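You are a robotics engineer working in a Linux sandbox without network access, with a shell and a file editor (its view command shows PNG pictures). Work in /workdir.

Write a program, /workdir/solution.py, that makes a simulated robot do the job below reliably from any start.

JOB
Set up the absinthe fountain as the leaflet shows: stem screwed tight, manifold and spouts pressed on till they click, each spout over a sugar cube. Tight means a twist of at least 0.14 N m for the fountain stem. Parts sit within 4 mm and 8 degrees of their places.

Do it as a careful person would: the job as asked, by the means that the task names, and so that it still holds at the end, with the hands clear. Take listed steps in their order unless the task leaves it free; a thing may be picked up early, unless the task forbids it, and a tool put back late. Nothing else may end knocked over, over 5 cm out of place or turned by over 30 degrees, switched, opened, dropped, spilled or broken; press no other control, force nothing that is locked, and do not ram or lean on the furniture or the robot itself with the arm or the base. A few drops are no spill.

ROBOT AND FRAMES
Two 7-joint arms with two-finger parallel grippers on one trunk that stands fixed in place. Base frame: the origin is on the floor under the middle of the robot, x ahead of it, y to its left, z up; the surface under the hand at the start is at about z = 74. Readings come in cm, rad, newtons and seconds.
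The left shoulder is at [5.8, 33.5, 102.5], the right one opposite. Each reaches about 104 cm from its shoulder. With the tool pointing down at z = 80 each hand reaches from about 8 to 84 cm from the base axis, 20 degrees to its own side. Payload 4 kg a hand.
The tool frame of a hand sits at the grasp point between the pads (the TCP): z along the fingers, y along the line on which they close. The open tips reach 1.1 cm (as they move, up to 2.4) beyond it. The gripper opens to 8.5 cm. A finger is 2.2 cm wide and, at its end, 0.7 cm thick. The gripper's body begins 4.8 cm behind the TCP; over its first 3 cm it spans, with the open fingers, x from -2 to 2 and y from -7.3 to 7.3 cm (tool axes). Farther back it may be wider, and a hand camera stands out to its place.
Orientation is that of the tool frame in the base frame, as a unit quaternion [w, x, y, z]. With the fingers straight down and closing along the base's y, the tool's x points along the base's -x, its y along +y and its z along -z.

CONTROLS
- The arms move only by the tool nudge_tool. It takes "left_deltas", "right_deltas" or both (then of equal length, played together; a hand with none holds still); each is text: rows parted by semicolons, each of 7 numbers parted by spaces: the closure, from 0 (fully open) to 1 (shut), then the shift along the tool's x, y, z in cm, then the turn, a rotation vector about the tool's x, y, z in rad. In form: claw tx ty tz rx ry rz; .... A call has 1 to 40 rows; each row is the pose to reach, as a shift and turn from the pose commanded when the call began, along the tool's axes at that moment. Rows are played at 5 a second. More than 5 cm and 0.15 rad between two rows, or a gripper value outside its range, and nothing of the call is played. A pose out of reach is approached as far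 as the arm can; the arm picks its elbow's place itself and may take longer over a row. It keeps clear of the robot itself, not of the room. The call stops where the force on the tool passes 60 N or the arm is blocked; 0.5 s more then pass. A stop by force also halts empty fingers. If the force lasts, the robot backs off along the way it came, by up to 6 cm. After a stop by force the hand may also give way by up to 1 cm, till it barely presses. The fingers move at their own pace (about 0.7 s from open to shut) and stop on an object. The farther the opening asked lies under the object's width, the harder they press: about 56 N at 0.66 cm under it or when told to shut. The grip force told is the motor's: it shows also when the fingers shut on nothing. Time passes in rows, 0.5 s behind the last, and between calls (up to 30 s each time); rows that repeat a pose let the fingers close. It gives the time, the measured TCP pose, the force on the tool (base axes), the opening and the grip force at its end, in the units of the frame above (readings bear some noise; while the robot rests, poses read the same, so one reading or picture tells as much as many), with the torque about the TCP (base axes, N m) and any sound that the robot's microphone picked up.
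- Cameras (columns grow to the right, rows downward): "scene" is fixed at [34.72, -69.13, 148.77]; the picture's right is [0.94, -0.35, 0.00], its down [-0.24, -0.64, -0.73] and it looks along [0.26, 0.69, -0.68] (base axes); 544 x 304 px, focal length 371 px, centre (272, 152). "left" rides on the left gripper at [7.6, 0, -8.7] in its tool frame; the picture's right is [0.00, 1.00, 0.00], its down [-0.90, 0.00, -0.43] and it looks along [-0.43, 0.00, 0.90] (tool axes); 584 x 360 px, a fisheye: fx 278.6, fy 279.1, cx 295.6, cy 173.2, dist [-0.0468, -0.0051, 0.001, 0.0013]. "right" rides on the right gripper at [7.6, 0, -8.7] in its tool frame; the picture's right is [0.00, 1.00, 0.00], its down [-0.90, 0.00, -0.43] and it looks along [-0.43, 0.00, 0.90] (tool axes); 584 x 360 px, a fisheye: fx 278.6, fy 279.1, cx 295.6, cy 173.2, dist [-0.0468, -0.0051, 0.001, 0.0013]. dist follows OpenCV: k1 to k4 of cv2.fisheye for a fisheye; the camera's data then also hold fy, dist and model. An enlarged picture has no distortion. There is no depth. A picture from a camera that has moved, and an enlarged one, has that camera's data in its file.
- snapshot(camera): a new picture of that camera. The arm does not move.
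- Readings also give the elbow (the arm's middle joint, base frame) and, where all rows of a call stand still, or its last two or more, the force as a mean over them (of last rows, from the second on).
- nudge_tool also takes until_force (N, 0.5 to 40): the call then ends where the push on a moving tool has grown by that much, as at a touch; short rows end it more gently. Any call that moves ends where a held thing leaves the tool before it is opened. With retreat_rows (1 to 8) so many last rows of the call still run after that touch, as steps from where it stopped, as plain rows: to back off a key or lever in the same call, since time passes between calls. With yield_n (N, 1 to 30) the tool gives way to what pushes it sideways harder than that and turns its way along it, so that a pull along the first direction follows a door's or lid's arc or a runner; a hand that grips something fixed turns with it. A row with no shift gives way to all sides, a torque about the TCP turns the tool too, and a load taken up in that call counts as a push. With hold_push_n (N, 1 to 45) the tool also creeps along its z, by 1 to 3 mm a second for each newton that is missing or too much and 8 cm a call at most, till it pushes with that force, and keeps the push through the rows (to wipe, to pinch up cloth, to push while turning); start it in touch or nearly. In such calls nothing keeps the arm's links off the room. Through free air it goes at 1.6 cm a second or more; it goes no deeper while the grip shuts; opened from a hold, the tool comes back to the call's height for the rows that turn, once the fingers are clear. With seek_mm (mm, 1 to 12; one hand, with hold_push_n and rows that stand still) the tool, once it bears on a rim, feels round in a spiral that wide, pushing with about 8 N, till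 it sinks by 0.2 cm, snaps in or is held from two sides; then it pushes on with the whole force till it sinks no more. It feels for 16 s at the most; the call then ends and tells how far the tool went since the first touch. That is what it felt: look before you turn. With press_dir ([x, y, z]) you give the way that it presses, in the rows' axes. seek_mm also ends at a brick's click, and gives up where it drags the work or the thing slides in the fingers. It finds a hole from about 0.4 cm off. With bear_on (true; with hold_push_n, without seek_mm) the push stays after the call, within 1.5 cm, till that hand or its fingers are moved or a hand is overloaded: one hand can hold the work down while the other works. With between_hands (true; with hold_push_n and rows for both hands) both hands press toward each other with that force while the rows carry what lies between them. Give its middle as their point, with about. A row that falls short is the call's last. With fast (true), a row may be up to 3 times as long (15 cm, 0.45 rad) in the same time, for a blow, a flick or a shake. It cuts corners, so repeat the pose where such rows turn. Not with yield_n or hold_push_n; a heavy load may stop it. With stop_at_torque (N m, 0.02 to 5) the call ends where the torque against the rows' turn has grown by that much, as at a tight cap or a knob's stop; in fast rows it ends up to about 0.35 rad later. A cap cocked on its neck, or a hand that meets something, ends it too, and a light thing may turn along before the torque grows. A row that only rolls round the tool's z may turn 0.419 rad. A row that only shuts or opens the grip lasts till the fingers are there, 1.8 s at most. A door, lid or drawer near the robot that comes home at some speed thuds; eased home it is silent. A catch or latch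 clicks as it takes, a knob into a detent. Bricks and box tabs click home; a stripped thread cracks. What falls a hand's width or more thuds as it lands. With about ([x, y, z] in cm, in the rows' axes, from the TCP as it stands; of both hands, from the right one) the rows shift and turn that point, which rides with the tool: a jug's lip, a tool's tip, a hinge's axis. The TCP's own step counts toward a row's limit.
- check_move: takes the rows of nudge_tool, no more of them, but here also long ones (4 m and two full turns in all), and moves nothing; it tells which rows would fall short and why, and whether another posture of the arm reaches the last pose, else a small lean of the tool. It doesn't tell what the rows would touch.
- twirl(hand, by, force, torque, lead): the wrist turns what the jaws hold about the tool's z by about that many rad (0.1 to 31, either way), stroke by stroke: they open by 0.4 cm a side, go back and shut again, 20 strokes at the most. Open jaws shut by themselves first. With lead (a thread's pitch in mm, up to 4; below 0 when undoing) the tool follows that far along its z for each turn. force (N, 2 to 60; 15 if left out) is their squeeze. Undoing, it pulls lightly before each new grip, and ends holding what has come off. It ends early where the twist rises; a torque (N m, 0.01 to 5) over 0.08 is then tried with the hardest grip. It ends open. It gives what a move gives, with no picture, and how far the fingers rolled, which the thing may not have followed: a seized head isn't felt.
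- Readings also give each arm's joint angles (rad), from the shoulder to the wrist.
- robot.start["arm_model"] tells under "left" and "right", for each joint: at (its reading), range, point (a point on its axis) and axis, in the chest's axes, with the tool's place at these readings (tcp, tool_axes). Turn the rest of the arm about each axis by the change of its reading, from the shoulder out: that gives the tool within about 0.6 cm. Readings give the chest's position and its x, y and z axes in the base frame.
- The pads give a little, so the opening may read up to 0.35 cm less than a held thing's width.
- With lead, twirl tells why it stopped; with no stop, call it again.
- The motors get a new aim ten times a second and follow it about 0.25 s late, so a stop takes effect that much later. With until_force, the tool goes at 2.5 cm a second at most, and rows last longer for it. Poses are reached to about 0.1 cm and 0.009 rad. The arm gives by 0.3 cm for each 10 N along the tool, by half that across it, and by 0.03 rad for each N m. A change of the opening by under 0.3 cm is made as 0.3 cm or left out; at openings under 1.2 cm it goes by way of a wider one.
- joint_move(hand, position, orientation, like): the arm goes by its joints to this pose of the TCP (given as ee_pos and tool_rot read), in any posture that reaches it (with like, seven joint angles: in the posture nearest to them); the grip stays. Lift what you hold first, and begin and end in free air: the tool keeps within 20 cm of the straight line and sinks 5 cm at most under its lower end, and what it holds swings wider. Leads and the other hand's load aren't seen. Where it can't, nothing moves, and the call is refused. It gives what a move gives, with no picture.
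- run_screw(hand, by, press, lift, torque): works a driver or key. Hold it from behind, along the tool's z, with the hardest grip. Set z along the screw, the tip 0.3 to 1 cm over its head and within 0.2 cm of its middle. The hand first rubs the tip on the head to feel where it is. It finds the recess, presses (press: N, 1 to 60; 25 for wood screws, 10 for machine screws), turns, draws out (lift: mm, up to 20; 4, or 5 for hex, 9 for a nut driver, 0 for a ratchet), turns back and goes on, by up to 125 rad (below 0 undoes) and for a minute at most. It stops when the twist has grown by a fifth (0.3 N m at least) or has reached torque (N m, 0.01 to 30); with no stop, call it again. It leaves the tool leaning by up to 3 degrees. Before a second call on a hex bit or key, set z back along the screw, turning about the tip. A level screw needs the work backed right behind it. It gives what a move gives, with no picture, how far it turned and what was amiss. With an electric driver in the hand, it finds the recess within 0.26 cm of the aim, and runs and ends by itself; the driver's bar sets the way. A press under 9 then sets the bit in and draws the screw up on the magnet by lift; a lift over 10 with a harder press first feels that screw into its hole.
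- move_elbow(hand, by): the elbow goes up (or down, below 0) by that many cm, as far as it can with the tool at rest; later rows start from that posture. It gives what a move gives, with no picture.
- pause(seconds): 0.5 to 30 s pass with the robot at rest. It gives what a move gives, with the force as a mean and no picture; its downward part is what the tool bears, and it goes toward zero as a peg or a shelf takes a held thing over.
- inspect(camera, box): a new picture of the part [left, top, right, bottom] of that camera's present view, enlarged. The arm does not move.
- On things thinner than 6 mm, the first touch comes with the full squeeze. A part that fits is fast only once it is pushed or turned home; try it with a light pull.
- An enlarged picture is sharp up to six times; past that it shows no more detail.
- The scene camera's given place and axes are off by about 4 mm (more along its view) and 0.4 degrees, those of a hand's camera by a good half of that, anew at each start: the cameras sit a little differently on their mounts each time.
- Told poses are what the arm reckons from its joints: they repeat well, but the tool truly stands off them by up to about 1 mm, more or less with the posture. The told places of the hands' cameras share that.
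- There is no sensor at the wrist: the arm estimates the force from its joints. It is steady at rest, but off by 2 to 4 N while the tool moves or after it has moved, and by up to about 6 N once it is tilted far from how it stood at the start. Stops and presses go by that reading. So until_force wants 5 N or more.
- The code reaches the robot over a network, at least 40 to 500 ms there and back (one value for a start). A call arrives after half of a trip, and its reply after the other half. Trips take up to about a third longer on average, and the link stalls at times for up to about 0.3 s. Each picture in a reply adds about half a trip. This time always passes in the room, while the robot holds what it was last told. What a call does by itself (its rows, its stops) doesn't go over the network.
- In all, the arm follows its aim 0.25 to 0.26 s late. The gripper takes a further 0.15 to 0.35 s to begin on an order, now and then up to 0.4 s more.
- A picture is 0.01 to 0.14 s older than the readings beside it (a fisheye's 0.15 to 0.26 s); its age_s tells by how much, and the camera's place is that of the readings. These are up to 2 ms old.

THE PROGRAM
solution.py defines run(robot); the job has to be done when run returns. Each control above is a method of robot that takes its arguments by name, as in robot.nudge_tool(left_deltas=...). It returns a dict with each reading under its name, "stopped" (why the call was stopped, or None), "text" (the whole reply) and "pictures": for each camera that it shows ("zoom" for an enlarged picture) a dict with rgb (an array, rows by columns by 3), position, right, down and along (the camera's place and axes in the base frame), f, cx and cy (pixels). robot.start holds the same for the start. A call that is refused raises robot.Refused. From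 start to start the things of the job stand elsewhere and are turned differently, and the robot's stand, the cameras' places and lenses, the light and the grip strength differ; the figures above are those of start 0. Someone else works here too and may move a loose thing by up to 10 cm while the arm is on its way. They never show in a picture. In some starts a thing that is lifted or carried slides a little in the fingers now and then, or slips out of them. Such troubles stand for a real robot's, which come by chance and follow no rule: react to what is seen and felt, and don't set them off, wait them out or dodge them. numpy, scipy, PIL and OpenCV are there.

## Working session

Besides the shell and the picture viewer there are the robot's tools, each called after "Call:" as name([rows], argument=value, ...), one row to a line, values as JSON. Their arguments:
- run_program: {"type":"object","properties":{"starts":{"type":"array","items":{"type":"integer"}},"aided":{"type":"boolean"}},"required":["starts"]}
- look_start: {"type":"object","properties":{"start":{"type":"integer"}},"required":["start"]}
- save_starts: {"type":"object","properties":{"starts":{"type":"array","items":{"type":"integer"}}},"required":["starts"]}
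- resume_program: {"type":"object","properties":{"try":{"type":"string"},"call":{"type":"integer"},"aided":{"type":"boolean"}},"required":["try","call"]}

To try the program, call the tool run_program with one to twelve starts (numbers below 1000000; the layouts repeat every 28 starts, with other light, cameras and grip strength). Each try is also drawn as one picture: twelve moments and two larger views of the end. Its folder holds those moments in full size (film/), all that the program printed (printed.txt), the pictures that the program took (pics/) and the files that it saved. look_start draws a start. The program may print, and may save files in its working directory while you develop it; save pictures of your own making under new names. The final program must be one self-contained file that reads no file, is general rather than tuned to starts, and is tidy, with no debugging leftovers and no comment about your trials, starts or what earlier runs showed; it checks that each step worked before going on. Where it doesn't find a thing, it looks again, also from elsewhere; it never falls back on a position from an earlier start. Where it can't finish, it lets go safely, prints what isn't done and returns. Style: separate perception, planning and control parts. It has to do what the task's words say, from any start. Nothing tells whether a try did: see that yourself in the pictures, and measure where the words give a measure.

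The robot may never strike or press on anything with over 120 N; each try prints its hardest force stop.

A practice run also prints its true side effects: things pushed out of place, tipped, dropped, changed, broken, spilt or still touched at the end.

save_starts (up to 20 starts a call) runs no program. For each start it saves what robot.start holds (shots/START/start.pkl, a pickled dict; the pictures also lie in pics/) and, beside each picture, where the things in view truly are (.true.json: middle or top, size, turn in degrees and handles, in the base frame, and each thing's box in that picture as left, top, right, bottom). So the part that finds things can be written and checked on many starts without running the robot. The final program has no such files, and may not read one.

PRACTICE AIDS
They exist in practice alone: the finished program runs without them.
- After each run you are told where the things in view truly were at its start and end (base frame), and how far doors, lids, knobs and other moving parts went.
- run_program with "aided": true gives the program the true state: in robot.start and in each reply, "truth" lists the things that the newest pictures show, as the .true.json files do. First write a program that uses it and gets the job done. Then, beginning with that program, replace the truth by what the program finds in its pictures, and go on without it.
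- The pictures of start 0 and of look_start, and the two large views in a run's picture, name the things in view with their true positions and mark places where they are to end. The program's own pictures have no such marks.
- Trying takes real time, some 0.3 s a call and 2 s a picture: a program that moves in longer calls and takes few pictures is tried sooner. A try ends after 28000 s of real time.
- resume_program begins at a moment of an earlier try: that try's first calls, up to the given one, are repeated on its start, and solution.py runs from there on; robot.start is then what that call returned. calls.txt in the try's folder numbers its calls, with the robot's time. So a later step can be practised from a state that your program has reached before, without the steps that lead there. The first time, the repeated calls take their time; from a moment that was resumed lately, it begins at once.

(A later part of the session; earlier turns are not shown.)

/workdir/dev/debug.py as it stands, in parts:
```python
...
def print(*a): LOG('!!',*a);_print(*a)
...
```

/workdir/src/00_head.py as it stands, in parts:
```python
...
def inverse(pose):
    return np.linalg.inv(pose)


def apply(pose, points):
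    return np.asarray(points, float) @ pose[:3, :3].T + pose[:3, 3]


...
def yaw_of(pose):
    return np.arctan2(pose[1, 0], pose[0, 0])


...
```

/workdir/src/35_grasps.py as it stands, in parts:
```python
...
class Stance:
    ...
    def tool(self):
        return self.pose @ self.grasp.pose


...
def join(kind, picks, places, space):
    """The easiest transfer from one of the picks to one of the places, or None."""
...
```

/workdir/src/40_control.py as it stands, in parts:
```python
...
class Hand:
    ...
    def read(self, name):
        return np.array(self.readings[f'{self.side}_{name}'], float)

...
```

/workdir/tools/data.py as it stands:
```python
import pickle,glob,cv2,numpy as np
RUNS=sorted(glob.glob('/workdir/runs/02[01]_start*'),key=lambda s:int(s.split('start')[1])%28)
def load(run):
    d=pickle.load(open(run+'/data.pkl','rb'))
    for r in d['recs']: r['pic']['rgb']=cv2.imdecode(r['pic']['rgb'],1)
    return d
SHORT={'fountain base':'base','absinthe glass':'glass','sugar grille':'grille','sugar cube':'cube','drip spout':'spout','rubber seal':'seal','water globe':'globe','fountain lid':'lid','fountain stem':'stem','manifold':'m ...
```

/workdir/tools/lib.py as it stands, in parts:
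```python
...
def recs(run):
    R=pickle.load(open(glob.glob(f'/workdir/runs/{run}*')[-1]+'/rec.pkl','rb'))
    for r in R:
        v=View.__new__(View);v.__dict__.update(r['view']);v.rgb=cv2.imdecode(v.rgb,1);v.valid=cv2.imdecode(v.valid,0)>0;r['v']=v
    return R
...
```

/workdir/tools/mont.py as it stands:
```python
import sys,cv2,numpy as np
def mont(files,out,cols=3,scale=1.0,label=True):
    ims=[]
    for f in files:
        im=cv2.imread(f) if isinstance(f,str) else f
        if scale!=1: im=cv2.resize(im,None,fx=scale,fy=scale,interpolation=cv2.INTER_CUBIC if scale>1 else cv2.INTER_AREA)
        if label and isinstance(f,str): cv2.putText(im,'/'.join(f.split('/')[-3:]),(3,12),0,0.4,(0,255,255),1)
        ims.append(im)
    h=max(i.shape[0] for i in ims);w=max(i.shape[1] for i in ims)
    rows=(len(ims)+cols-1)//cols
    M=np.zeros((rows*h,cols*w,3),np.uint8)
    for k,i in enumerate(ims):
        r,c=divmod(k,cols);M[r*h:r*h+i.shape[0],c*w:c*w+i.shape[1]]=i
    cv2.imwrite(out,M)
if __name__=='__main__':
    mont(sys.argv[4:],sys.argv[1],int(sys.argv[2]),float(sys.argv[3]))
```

```bash
cd /workdir && for s in 0 32 7; do echo S$s; tools/cl.py 032_start$s seal 60 | grep -v 'pick/\|plan' | awk '/ p /{printf "%s %s %s %s|%s %s; ", $(NF>12?5:4),$(NF>12?6:5),$(NF>12?7:6),$(NF>12?11:10),$(NF>12?12:11),""; next}{print ""; print substr($0,1,110)}' ; done | cut -c1-700 | grep -v '^$'
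```

```text
S0
429 sight_/ mani .56(.42) mv .19 .08 .00 .6 t.0 |d .11 .04 .05 t0 z86.8
431 insert/held seal .82(.69 .76/.82) mv -.01 .01 -.05 .5 t.5 |d .09 -.00 -.05 t0 z95.4
50.43 9.73 96.46 0.6|g1.08/27.8 ; 
435 insert/held seal .78(.60 .78/.79) mv -.04 .01 -.00 .0 t.1 |d .01 .08 -.13 t0 z92.6
50.48 9.70 96.48 1.5|g1.08/27.1 ; 
439 insert/held seal .78(.58 .78/.79) mv .04 .01 .00 .0 t.1 |d .10 -.03 -.01 t0 z92.5
50.39 9.61 96.48 2.0|g1.08/27.8 ; 
443 insert/held seal .79(.73 .79/.79) mv -.02 .01 -.00 .0 t.1 |d .10 .06 -.05 t0 z92.5
50.47 9.70 96.49 1.6|g1.08/27.4 ; 
447 insert/held seal .77(.70 .77/.78) mv -.00 -.02 .00 .0 t.1 |d .07 .03 -.07 t0 z92.4
50.44 9.69 96.44 1.4|g1.08/26.6 ; 
451 insert/held seal .77(.69 .77/.78) mv .02 .01 .00 .0 t.1 |d .02 .05 -.15 t0 z92.6
50.44 9.68 96.49 1.8|g1.08/26.6 ; 
455 insert/held seal .78(.74 .78/.78) mv -.02 .00 -.00 .0 t.1 |d .04 .06 -.08 t0 z92.5
50.49 9.73 96.49 2.7|g1.08/26.9 ; 
459 insert/held seal .79(.61 .79/.79) mv .03 -.02 -.00 .0 t.6 |d .08 .04 -.04 t0 z92.4
50.40 9.56 96.49 1.9|g1.08/26.7 ; 
463 insert/held seal .79(.48 .76/.79) mv -.06 .03 .06 .1 t.3 |d .02 .03 -.07 t1 z92.5
50.50 9.73 96.47 1.5|g1.08/26.6 ; 
467 insert/held seal .79(.51 .69/.79) mv .05 .05 -.09 .1 t.2 |d .04 .08 -.14 t0 z92.5
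50.32 9.65 96.45 0.8|g1.08/26.5 ; 
471 insert/held seal .78(.58 .78/.79) mv -.01 -.04 .00 .0 t.5 |d .01 .08 -.12 t1 z92.5
50.45 9.68 96.49 2.4|g1.08/26.3 ; 
475 insert/held seal .79(.65 .79/.79) mv -.04 .02 -.00 .0 t.2 |d .05 .02 -.12 t1 z92.5
50.48 9.79 96.49 1.6|g1.08/26.9 ; 
479 insert/held seal .79(.58 .79/.79) mv .04 -.02 .00 .0 t.2 |d .03 .03 -.03 t1 z92.5
50.32 9.60 96.48 1.1|g1.08/26.9 ; 
483 insert/held seal .76(.53 .76/.78) mv -.00 .05 -.00 .0 t.2 |d -.01 .11 -.12 t1 z92.6
50.57 9.61 96.47 1.3|g1.08/26.6 ; 
487 insert/held seal .78(.56 .78/.78) mv .01 -.05 .00 .0 t.4 |d .12 .02 -.07 t1 z92.5
50.30 9.87 96.53 2.2|g1.08/26.7 ; 
491 insert/held seal .78(.54 .78/.80) mv -.05 -.01 -.00 .0 t.1 |d .05 -.00 -.01 t1 z92.5
50.45 9.54 96.47 2.3|g1.08/27.0 ; 
495 insert/held seal .78(.48 .78/.79) mv .02 .05 -.00 .0 t.3 |d .06 .08 -.16 t1 z92.5
50.53 9.77 96.52 2.6|g1.08/26.5 ; 
499 insert/held seal .78(.59 .78/.79) mv -.01 -.03 .00 .0 t.3 |d -.00 .04 -.11 t1 z92.5
50.37 9.69 96.11 1.4|g1.08/26.1 ; 50.31 9.69 95.97 0.6|g1.08/27.2 ; 50.35 9.65 95.86 9.4|g1.08/26.6 ; 50.36 9.67 95.67 12.6|g1.08/26.4 ; 50.37 9.64 95.49 13.6|g1.08/26.3 ; 50.41 9.67 95.26 14.9|g1.08/26.5 ; 50.39 9.65 95.12 14.1|g1.08/26.3 ; 50.36 9.67 94.89 14.8|g1.08/26.2 ; 50.38 9.67 94.74 13.4|g1.08/26.6 ; 50.38 9.65 94.52 14.7|g1.08/26.3 ; 50.35 9.65 94.35 13.3|g1.08/26.4 ; 50.35 9.66 94.13 14.4|g1.08/26.6 ; 50.37 9.65 94.12 16.2|g1.08/26.9 ; 50.36 9.65 94.10 19.1|g1.08/26.8 ; 
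521 press_/ seal .80(.51) mv -.05 -.03 .01 .0 t.0 |d .06 .01 -.09 t1 z89.5
51.20 11.32 94.86 1.7|g3.39/0.1 ; 51.22 11.31 94.85 8.0|g3.39/0.5 ; 51.23 11.30 94.82 14.0|g3.39/0.5 ; 51.24 11.27 94.77 18.9|g3.45/2.3 ; 51.25 11.26 94.76 26.0|g3.48/3.9 ; S32
419 sight_/ mani .61(.40) mv -.12 .24 .00 3.1 t.0 |d -.04 .17 .05 t0 z86.8
421 insert/held seal .79(.60 .75/.79) mv -.03 .03 -.02 .4 t.3 |d -.09 .21 -.06 t0 z95.3
47.85 0.46 96.46 0.6|g1.12/21.4 ; 
425 insert/held seal .75(.56 .75/.77) mv .05 .02 .00 .0 t.1 |d -.09 .28 -.00 t0 z92.5
47.71 0.51 96.00 -1.8|g1.12/22.0 ; 47.70 0.50 95.93 -0.8|g1.12/21.5 ; 47.70 0.48 95.89 10.6|g1.12/21.7 ; 47.74 0.48 95.79 12.1|g1.12/21.7 ; 47.77 0.44 95.67 11.8|g1.12/21.8 ; 47.73 0.43 95.60 12.9|g1.12/21.7 ; 47.76 0.43 95.51 13.1|g1.12/21.6 ; 47.77 0.41 95.40 13.2|g1.12/21.3 ; 47.80 0.40 95.24 12.9|g1.12/21.7 ; 47.76 0.40 95.16 13.3|g1.12/20.9 ; 
443 press_/ seal .76(.62) mv .02 -.04 .01 .0 t.0 |d -.02 .13 -.11 t3 z9.4
46.71 2.14 95.93 0.7|g3.43/0.1 ; 46.70 2.23 95.72 7.5|g3.48/1.1 ; 46.72 2.22 95.61 13.3|g3.48/1.2 ; 46.71 2.24 95.27 14.0|g3.48/1.3 ; 46.72 2.23 94.91 13.9|g3.48/1.7 ; 46.71 2.27 94.67 16.9|g3.51/1.8 ; 46.71 2.25 94.68 24.0|g3.48/6.1 ; 46.70 2.25 94.68 29.8|g3.48/5.9 ; 46.70 2.25 94.67 34.3|g3.48/5.9 ; 46.69 2.24 94.67 38.6|g3.48/7.0 ; 46.70 2.25 94.67 34.0|g3.48/6.4 ; 2.03 96.92 F g3.33/0.2|the ; 
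459 look_o/ngs seal .83(.59 .83/.85) mv -.01 .07 .00 .0 t.0 |d -.05 .23 -.00 t0 z89.4
S7
451 sight_/ mani .57(.55) mv -.06 .01 .00 .8 t.0 |d -.05 .00 .05 t0 z86.8
453 insert/held seal .78(.49 .65/.78) mv -.16 .06 -.17 .7 t.9 |d -.02 .00 -.16 t1 z95.3
57.16 19.06 96.16 0.9|g1.08/19.8 ; 57.14 19.08 95.98 0.9|g1.08/19.8 ; 57.14 19.07 95.97 6.8|g1.08/19.7 ; 57.14 19.03 95.71 9.7|g1.08/19.6 ; 57.15 19.03 95.54 10.2|g1.08/19.5 ; 57.15 19.02 95.25 10.0|g1.08/20.5 ; 57.14 19.03 94.98 11.7|g1.08/20.0 ; 57.13 19.02 94.64 10.1|g1.08/19.4 ; 57.12 19.04 94.39 11.5|g1.08/19.5 ; 57.13 19.05 94.16 10.4|g1.08/19.6 ; 57.14 19.04 94.15 14.5|g1.08/20.7 ; 57.13 19.04 94.15 17.4|g1.08/19.8 ; 
472 press_/ seal .80(.47) mv .08 -.05 -.05 .0 t.0 |d .03 -.05 -.15 t1 z89.4
57.51 20.77 94.79 1.3|g3.43/0.0 ; 57.51 20.76 94.79 6.6|g3.43/0.7 ; 57.52 20.76 94.77 12.8|g3.43/1.1 ; 57.51 20.76 94.76 18.8|g3.48/2.0 ; 57.53 20.70 94.53 21.3|g4.6/5.1 ; 57.53 20.75 94.75 31.0|g3.32/7.2 ; 57.53 20.75 94.75 36.4|g3.32/8.0 ; 57.52 20.75 94.75 39.0|g3.32/8.5 ; 57.50 20.74 94.76 35.6|g3.32/7.7 ; 20.76 96.97 F g3.43/0.5|the ; 
485 look_o/ngs seal .82(.45 .75/.82) mv .12 -.03 -.09 .5 t.5 |d .07 -.03 -.09 t0 z89.4
```

```bash
cd /workdir && tools/cl.py 032_start3 globe 200 | grep -v ' p ' | awk 'NR<=9' | cut -c1-130;  tools/cl.py 032_start3 globe 400 | grep -A12 'does not go' | cut -c1-170; echo; for s in 32 7; do tools/cl.py 032_start$s cube 12 | cut -c1-130; done
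```

```text
== plan globe 54.4 -17.9 79.4 R0.0 w5.64 tilt 0 > R0.0 w5.64 tilt 0 final 43.8 10.7 91.7
541 pick/ glob .79(.56) mv -.00 -.07 .00 .0 t.0 |d -.18 .05 .00 t0 z74.0
544 pick/betw glob .62(.53) mv .05 -.04 .00 .0 t.0 |d -.13 .01 .00 t0 z74.0
546 pick/betw glob .66(.52) mv -.03 .05 .00 .0 t.0 |d -.17 .06 .00 t0 z74.0
549 sight_/ seal .60(.37) mv .23 -.73 .00 .0 t.0 |d .16 -.25 -.99 t25 z9.1
551 insert/held glob .70(.46 .70/.72) mv -.03 .08 -.00 .0 t.2 |d -.22 -.02 -.03 t0 z97.7
555 insert/held glob .71(.41 .62/.71) mv .00 .06 .15 .8 t.9 |d -.15 .12 .00 t0 z94.1
559 insert/held glob .67(.54 .60/.67) mv -.07 -.02 -.10 .3 t.3 |d -.29 -.09 -.08 t1 z93.9
563 insert/held glob .67(.61 .67/.69) mv .03 .00 -.00 .0 t.2 |d -.26 -.04 -.10 t0 z94.0
!! Setback: the globe does not go into its place.
714 put_do/held glob .69(.52 .69/.70) mv .00 -.07 .00 .0 t.3 |d -.13 .03 -.06 t1 z8.0
715 r  p 52.49 -23.81 88.18 F -2.3 2.5 23.7 g5.48/21.1 
!! Setback: the right hand did not get where it should.
719 put_do/held glob .72(.48 .52/.72) mv .01 -.05 .20 .6 t.5 |d -.06 .07 -.05 t1 z8.0
720 r  p 52.52 -23.86 88.15 F -3.7 1.4 29.3 g5.52/21.2 
!! Setback: the right hand did not get where it should.
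724 put_do/held glob .71(.56 .67/.71) mv -.06 .00 .02 .6 t.8 |d -.09 .07 .00 t2 z79.9
725 r  p 52.45 -23.88 88.12 F -1.5 0.8 29.1 g5.52/20.8 
!! Setback: the right hand did not get where it should.
729 put_do/held glob .70(.67 .70/.72) mv .03 .00 .00 .0 t.3 |d -.01 .07 .02 t1 z79.8
730 r  p 52.43 -23.72 88.06 F -0.6 3.1 26.6 g5.52/20.9 
!! Setback: the right hand did not get where it should.

== plan cube 78.5 -18.5 76.8 R2.7 w1.6 tilt 15 > R2.9 w1.6 tilt 15 final 39.4 8.3 84.0
207 pick/ cube .69(.30) mv -.17 -.32 .00 2.2 t.0 |d -.05 .24 .00 t0 z76.0
210 pick/betw cube .71(.48) mv -.01 -.04 .00 1.2 t.0 |d -.06 .20 .00 t0 z76.0
212 pick/betw cube .52(.25) mv .02 .21 .00 1.2 t.0 |d -.14 .22 .00 t0 z76.0
217 sight_/ gril .80(.50) mv -.11 .19 .00 .0 t.0 |d -.02 .17 .05 t0 z83.3
219 insert/held cube .32(.05 .32/.30) mv .12 .19 .06 .1 t.1 |d -.08 .17 .10 t0 z9.0
!! Setback: the cube has turned between the fingers.
223 put_do/held cube .53(.18 .50/.53) mv -.15 .02 .08 1.0 t1.0 |d -.10 .20 .11 t0 z79.9
225 r uf6 p 35.49 -4.25 77.08 F 0.3 -2.6 -0.4 g1.61/17.8 UNTIL
== plan cube 36.0 -4.0 74.8 R0.1 w1.6 tilt 0 > R2.3 w1.6 tilt 0 final 39.3 8.5 84.0
230 pick/ cube .71(.43) mv .05 -.05 .00 .3 t.0 |d -.05 .15 .00 t0 z74.0
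233 pick/betw cube .65(.42) mv -.02 -.02 .00 .4 t.0 |d -.07 .13 .00 t0 z74.0
235 pick/betw cube .42(.20) mv .01 .22 .00 1.1 t.0 |d -.06 .15 .00 t0 z74.0
238 sight_/ gril .76(.76) mv .00 -.00 .00 .0 t.0 |d -.02 .17 .05 t0 z83.3
240 insert/held cube .37(.06 .28/.37) mv .08 .16 .06 3.6 t3.5 |d -.05 .24 .02 t0 z9.0
242 r uf6 p 39.42 8.27 86.95 F 0.0 -0.8 0.4 g1.61/17.3 UNTIL
245 look_o/ngs gril .75(.62) mv -.01 .03 .00 .0 t.0 |d -.12 .20 .05 t0 z83.3
245 look_o/ngs cube .78(.63 .78/.80) mv -.00 -.03 .00 .3 t.0 |d -.12 .24 .05 t0 z84.0
== plan cube 78.4 -22.4 76.8 R2.7 w1.6 tilt 15 > R3.0 w1.6 tilt 15 final 54.3 -4.3 84.0
248 pick/ cube .67(.31) mv -.13 -.26 .00 2.1 t.0 |d -.12 .26 .00 t0 z76.0
251 pick/betw cube .74(.45) mv -.01 -.04 .00 .9 t.0 |d -.13 .22 .00 t0 z76.0
253 pick/betw cube .50(.14) mv .04 .22 .00 1.3 t.0 |d -.09 .14 .00 t0 z76.0
256 sight_/ gril .81(.56) mv -.12 .14 .00 .0 t.0 |d -.01 .20 .05 t0 z83.3
258 insert/held cube .40(.07 .30/.40) mv .09 .10 -.15 1.3 t1.3 |d -.12 .13 .07 t0 z89.8
260 r uf6 p 54.00 -4.87 87.56 F 0.0 0.4 5.6 g1.61/17.9 
263 look_o/ngs gril .74(.61) mv -.05 -.02 .00 .0 t.0 |d -.06 .18 .05 t0 z83.3
263 look_o/ngs cube .80(.40 .72/.80) mv .13 -.01 .13 1.3 t1.3 |d .02 .19 .18 t0 z84.0
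== plan cube 72.8 -9.9 76.8 L4.9 w1.6 tilt 15 > L3.0 w1.6 tilt 15 final 67.3 21.0 84.0
204 pick/ cube .66(.37) mv .04 -.08 .00 3.4 t.0 |d .02 -.00 .00 t0 z76.0
207 pick/betw cube .70(.54) mv -.00 .01 .00 .8 t.0 |d .02 .01 .00 t0 z76.0
209 pick/betw cube .53(.38) mv -.01 -.09 .00 .2 t.0 |d .11 .02 .00 t0 z76.0
212 sight_/ gril .70(.54) mv .09 -.12 .00 .0 t.0 |d .09 -.12 .05 t0 z83.3
214 insert/held cube .28(.17 .28/.28) mv .03 -.00 .01 .1 t.1 |d .11 -.05 .08 t0 z9.0
!! Setback: the cube has turned between the fingers.
217 put_do/held cube .52(.41 .47/.52) mv -.12 .00 -.33 3.4 t3.5 |d -.02 -.03 -.27 t0 z8.0
219 l uf6 p 39.66 0.00 77.25 F -0.5 0.3 0.0 g1.61/20.6 
== plan cube 40.0 0.0 74.8 L0.1 w1.6 tilt 0 > L2.3 w1.6 tilt 0 final 67.4 20.9 84.0
224 pick/ cube .77(.55) mv .06 .01 .00 .0 t.0 |d .06 -.09 .00 t0 z74.0
227 pick/betw cube .73(.61) mv -.02 .00 .00 .1 t.0 |d .04 -.09 .00 t0 z74.0
229 pick/betw cube .49(.19) mv .02 -.06 .00 .3 t.0 |d .06 -.05 .00 t0 z74.0
234 sight_/ gril .64(.52) mv -.05 .08 .00 .0 t.0 |d .04 -.04 .05 t0 z83.3
236 insert/held cube .38(.11 .22/.38) mv -.10 -.00 -.07 3.8 t3.7 |d .02 -.05 -.12 t0 z9.1
238 l uf6 p 67.50 21.08 86.92 F -0.2 0.0 3.4 g1.61/16.7 
241 look_o/ngs gril .59(.44) mv .11 .05 .00 .0 t.0 |d .05 .01 .05 t0 z83.3
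241 look_o/ngs cube .67(.38 .67/.69) mv .08 .07 .00 1.3 t.0 |d .12 .03 .05 t0 z84.0
== plan cube 72.9 -13.7 76.8 R2.7 w1.6 tilt 15 > R3.1 w1.6 tilt 15 final 47.6 20.7 84.0
245 pick/ cube .68(.39) mv -.05 .04 .00 .8 t.0 |d .03 .18 .00 t0 z76.0
248 pick/betw cube .72(.55) mv -.01 -.03 .00 1.1 t.0 |d .02 .15 .00 t0 z76.0
250 pick/betw cube .48(.25) mv -.04 .20 .00 2.4 t.0 |d -.02 .15 .00 t0 z76.0
253 sight_/ gril .80(.52) mv -.01 .21 .00 .0 t.0 |d -.09 .19 .05 t0 z83.3
255 insert/held cube .33(.08 .33/.34) mv .21 .16 .04 .6 t.3 |d -.02 .15 .04 t1 z9.1
!! Setback: the cube has turned between the fingers.
259 put_do/held cube .39(.17 .31/.39) mv -.23 -.00 -.18 3.8 t3.7 |d -.13 -.04 -.18 t0 z8.0
261 r uf6 p 39.78 0.03 77.20 F 0.2 0.6 1.6 g1.61/16.1 
== plan cube 40.0 0.0 74.8 L0.1 w1.6 tilt 0 > L2.3 w1.6 tilt 0 final 47.6 20.9 84.0
267 pick/ cube .78(.36) mv .18 -.05 .00 1.1 t.0 |d .08 -.05 .00 t0 z74.0
270 pick/betw cube .72(.63) mv .00 -.01 .00 .2 t.0 |d .09 -.06 .00 t0 z74.0
272 pick/betw cube .52(.33) mv .02 -.06 .00 .1 t.0 |d .11 -.12 .00 t0 z74.0
275 sight_/ gril .64(.46) mv .09 -.17 .00 .0 t.0 |d .00 .02 .05 t0 z83.3
277 insert/held cube .47(.11 .35/.47) mv -.07 -.02 -.02 4.1 t4.2 |d -.03 -.01 -.04 t0 z9.0
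279 l uf6 p 47.90 20.81 86.88 F -0.9 -0.3 3.0 g1.61/16.9 
282 look_o/ngs gril .62(.55) mv .04 -.01 .00 .0 t.0 |d .04 .00 .05 t0 z83.3
282 look_o/ngs cube .76(.40 .76/.76) mv .07 .05 .00 .6 t.0 |d .07 -.04 .05 t0 z84.0
```

```bash
cd /workdir && cat tools/v.sh; tools/v.sh 032_start32 0.55 4 210 212 219 223 240 245 258 263; grep -A6 'look_o.*cube' <(tools/cl.py 032_start32 all 400) | tail -9 | cut -c1-130
```

```text
#!/bin/bash
# v.sh RUN scale cols n1 n2 ...
R=$(ls -d /workdir/runs/$1|tail -1); S=$2; C=$3; shift 3; python3 - "$R" $S $C "$@" <<'P'
import sys;sys.path[:0]=['/workdir/tools']
from mont import *
mont([f'{sys.argv[1]}/v{int(n):04d}.jpg' for n in sys.argv[4:]],'/workdir/tmp/m.png',int(sys.argv[3]),float(sys.argv[2]),False)
P
518 look_o/ngs gril .64(.44) mv .04 .05 .00 .0 t.0 |d -.02 .21 .05 t0 z83.3
518 look_o/ngs cube .71(.21 .65/.71) mv .45 -.21 -.27 6.1 t6.1 |d -.14 .32 -.22 t0 z84.0
522 look_o/ngs gril .64(.38) mv .15 -.24 .00 .0 t.0 |d .14 -.04 .05 t0 z83.3
522 look_o/ngs cube .67(.29 .55/.67) mv .64 -.54 -.06 1.1 t1.0 |d .06 -.02 -.01 t0 z84.0
526 look_o/ngs spou .56(.41 .56/.55) mv .05 -.01 .00 .8 t.0 |d .12 -.11 -.01 t0 z88.1
529 look_o/ngs spou .69(.41 .69/.70) mv -.25 .09 .00 .3 t.0 |d -.00 .21 -.01 t0 z88.1
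530 r  p 54.18 -0.47 103.13 F -0.6 -0.4 -1.0 g3.85/0.0 right hand out of reach, approached as far as the arm can: row 3 (row 
!! Not sure: a cube is on but was not seen to sit in its place.
== real 1158 calls 531
```

View /workdir/tmp/m.png

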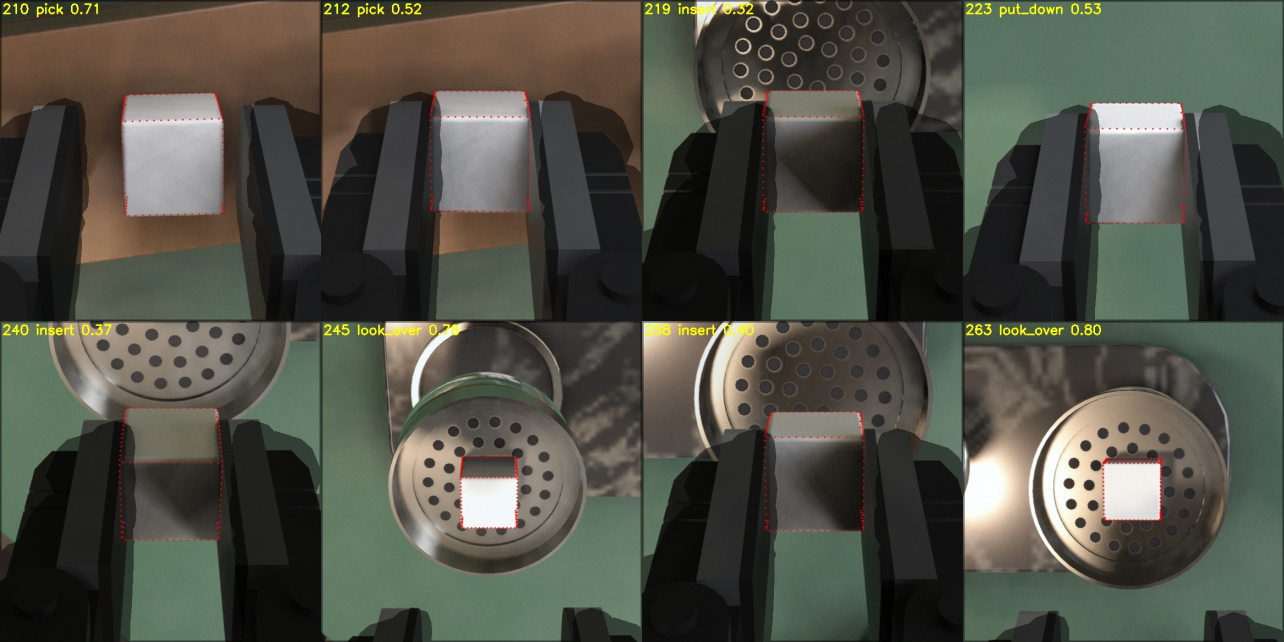

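```bash
cd /workdir && cat > tmp/off.py <<'EOF'
exec(open('tools/lib.py').read())
BOX={'glass':(0,0,4.4),'grille':(0,0,.85),'cube':(0,0,.8),'globe':(0,0,5.5),'lid':(0,0,2.05),'manifold':(0,0,2.5)}
for s in (32,7,0,3):
    R=recs(f'032_start{s}');out=[]
    for a,b in zip(R,R[1:]):
        if a['who']==b['who']==['sight_between_fingers','pick'] and a['kind'] in BOX and b['truth']:
            c=apply(b['P'],BOX[b['kind']]);t=min(b['truth'],key=lambda t:np.linalg.norm(c-t['centre']));T=b['v'].tool
            side=round(float(apply(inverse(T),b['v'].eye)[1]),2)
            out.append(f"{side:+.2f} {b['kind'][:4]} yaw{np.degrees(yaw_of(T)):5.0f} d{(c-t['centre'])[:2]} y_in_tool {apply(inverse(T),apply(b['P'],b['v'].tool[:3,3]*0+[0,0,BOX[b['kind']][2]*1.5]))[1]:+.2f}")
    print(s);print('\n'.join(sorted(out)))
EOF
python3 tmp/off.py
```

```text
32
-0.11 gril yaw   -0 d[ 0.08 -0.01] y_in_tool +0.05
-0.12 glas yaw  -30 d[ 0.14 -0.05] y_in_tool +0.04
-0.13 glas yaw   15 d[ 0.09 -0.01] y_in_tool +0.02
-0.13 mani yaw  -16 d[ 0.14 -0.08] y_in_tool +0.01
-0.15 gril yaw  -15 d[ 0.04 -0.01] y_in_tool +0.01
-0.19 cube yaw   -0 d[-0.06  0.15] y_in_tool -0.17
-0.22 cube yaw    5 d[-0.09  0.14] y_in_tool -0.19
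-0.22 cube yaw   -8 d[-0.14  0.22] y_in_tool -0.18
-0.22 glob yaw  -15 d[-0.13  0.26] y_in_tool -0.17
-0.26 lid yaw    0 d[-0.04  0.19] y_in_tool -0.23
7
-0.08 glas yaw  -15 d[0.03 0.01] y_in_tool +0.06
-0.09 glas yaw   15 d[ 0.03 -0.02] y_in_tool +0.04
-0.10 cube yaw    0 d[ 0.06 -0.05] y_in_tool +0.06
-0.10 cube yaw    1 d[ 0.11 -0.12] y_in_tool +0.08
-0.10 gril yaw   -0 d[0.07 0.01] y_in_tool +0.05
-0.10 gril yaw   15 d[ 0.01 -0.06] y_in_tool +0.04
-0.11 cube yaw   -6 d[0.11 0.02] y_in_tool +0.05
-0.12 mani yaw   -9 d[ 0.11 -0.03] y_in_tool +0.02
-0.14 lid yaw  -30 d[0.08 0.01] y_in_tool +0.02
-0.25 cube yaw    7 d[-0.02  0.15] y_in_tool -0.19
-0.27 glob yaw   -0 d[-0.05  0.19] y_in_tool -0.17
0
+0.01 cube yaw   31 d[-0.09 -0.05] y_in_tool +0.02
+0.02 mani yaw   27 d[-0.02 -0.08] y_in_tool +0.02
+0.06 mani yaw   -7 d[0.13 0.  ] y_in_tool -0.08
+0.07 glas yaw   -0 d[0.11 0.08] y_in_tool -0.05
+0.07 gril yaw  -15 d[0.05 0.  ] y_in_tool -0.05
+0.08 glob yaw    0 d[-0.05 -0.13] y_in_tool +0.08
+0.08 lid yaw    0 d[-0.1 -0.1] y_in_tool +0.09
+0.09 gril yaw   15 d[0.09 0.02] y_in_tool -0.01
+0.11 glas yaw   15 d[0.11 0.03] y_in_tool -0.01
-0.02 cube yaw   45 d[-0.05 -0.08] y_in_tool +0.00
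-0.03 mani yaw   38 d[-0.05 -0.01] y_in_tool -0.03
-0.06 mani yaw   56 d[-0.07 -0.04] y_in_tool -0.03
3
+0.21 cube yaw    8 d[-0.22  0.09] y_in_tool -0.07
+0.24 glob yaw   15 d[-0.17  0.06] y_in_tool -0.02
+0.27 gril yaw  -15 d[-0.04  0.11] y_in_tool -0.10
+0.28 cube yaw   -6 d[-0.14  0.09] y_in_tool +0.03
+0.29 glas yaw  -15 d[0.09 0.07] y_in_tool -0.04
+0.30 glas yaw   15 d[0.   0.11] y_in_tool -0.04
+0.32 gril yaw   30 d[0.03 0.09] y_in_tool -0.01
+0.38 mani yaw  -42 d[-0.17 -0.02] y_in_tool +0.14
```

```bash
cd /workdir && for s in 32 0 7; do tools/cl.py 032_start$s lid 400 | grep 'look_o' | cut -c1-120; done; tools/v.sh 032_start32 0.55 4 $(tools/cl.py 032_start32 lid 400 | grep 'look_o.*cube' | cut -d' ' -f1 | tail -4)
```

```text
497 look_o/ngs lid .79(.58 .79/.80) mv .03 -.04 .00 .0 t.0 |d .02 .22 -.00 t0 z10.8
500 look_o/ngs gril .56(.29) mv .51 -.65 .00 .0 t.0 |d .05 -.07 .05 t0 z83.3
500 look_o/ngs cube .37(.11 .23/.37) mv .32 -.58 -.59 5.0 t5.0 |d -.03 .06 -.54 t0 z84.0
505 look_o/ngs gril .61(.37) mv -.16 .25 .00 .0 t.0 |d -.11 .17 .05 t0 z83.3
505 look_o/ngs cube .46(.22 .33/.46) mv .37 -.62 .68 2.8 t2.8 |d .02 .02 .73 t0 z84.0
511 look_o/ngs gril .63(.37) mv .20 -.23 .00 .0 t.0 |d .09 -.05 .05 t0 z83.3
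511 look_o/ngs cube .37(.07 .37/.38) mv -1.15 .04 .00 3.2 t.0 |d -1.50 .68 .05 t0 z84.0
514 look_o/ngs gril .59(.35) mv .37 -.34 .00 .0 t.0 |d -.06 .16 .05 t0 z83.3
514 look_o/ngs cube .65(.26 .57/.65) mv .65 -.38 -.64 1.2 t1.2 |d .07 .14 -.59 t0 z84.0
518 look_o/ngs gril .64(.44) mv .04 .05 .00 .0 t.0 |d -.02 .21 .05 t0 z83.3
518 look_o/ngs cube .71(.21 .65/.71) mv .45 -.21 -.27 6.1 t6.1 |d -.14 .32 -.22 t0 z84.0
522 look_o/ngs gril .64(.38) mv .15 -.24 .00 .0 t.0 |d .14 -.04 .05 t0 z83.3
522 look_o/ngs cube .67(.29 .55/.67) mv .64 -.54 -.06 1.1 t1.0 |d .06 -.02 -.01 t0 z84.0
526 look_o/ngs spou .56(.41 .56/.55) mv .05 -.01 .00 .8 t.0 |d .12 -.11 -.01 t0 z88.1
529 look_o/ngs spou .69(.41 .69/.70) mv -.25 .09 .00 .3 t.0 |d -.00 .21 -.01 t0 z88.1
572 look_o/ngs lid .74(.54 .74/.76) mv -.05 -.03 .00 .0 t.0 |d -.15 -.12 -.00 t0 z10.8
575 look_o/ngs gril .56(.35) mv .35 .02 .00 .0 t.0 |d .08 .08 .05 t0 z83.3
575 look_o/ngs cube .53(.20 .48/.53) mv .29 .05 .35 3.3 t3.3 |d .11 -.01 .40 t0 z84.0
579 look_o/ngs gril .65(.38) mv .29 -.01 .00 .0 t.0 |d .06 .05 .05 t0 z83.3
579 look_o/ngs cube .66(.39 .66/.68) mv .31 .04 .00 .9 t.0 |d .07 -.03 .05 t0 z84.0
583 look_o/ngs spou .58(.31 .58/.59) mv .21 .09 .00 .0 t.0 |d .09 .05 -.01 t0 z88.1
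587 look_o/ngs spou .66(.39 .66/.68) mv .09 .08 .00 .1 t.0 |d .08 -.08 -.01 t0 z88.1
543 look_o/ngs lid .79(.57 .74/.79) mv .01 .00 -.11 .0 t.0 |d .03 .02 -.11 t0 z10.8
545 look_o/ngs gril .54(.38) mv .29 .02 .00 .0 t.0 |d .09 -.08 .05 t0 z83.3
545 look_o/ngs cube .74(.34 .69/.74) mv .38 .05 -.00 1.7 t1.3 |d .16 -.09 .05 t0 z84.0
549 look_o/ngs gril .49(.32) mv .26 .07 .00 .0 t.0 |d .05 -.04 .05 t0 z83.3
549 look_o/ngs cube .54(.28 .46/.54) mv .26 .26 -.57 6.7 t6.7 |d .01 .16 -.52 t0 z84.0
554 look_o/ngs gril .63(.37) mv -.13 .14 .00 .0 t.0 |d -.09 .11 .05 t0 z83.3
554 look_o/ngs cube .74(.27 .74/.75) mv .21 .26 .00 .0 t.0 |d -.05 .16 .05 t0 z84.0
562 look_o/ngs spou .59(.52 .59/.60) mv -.04 .02 .00 .2 t.0 |d .03 -.02 -.01 t0 z88.1
566 look_o/ngs spou .59(.36 .59/.61) mv .08 -.08 .00 .3 t.0 |d .07 -.05 -.01 t0 z88.1
```

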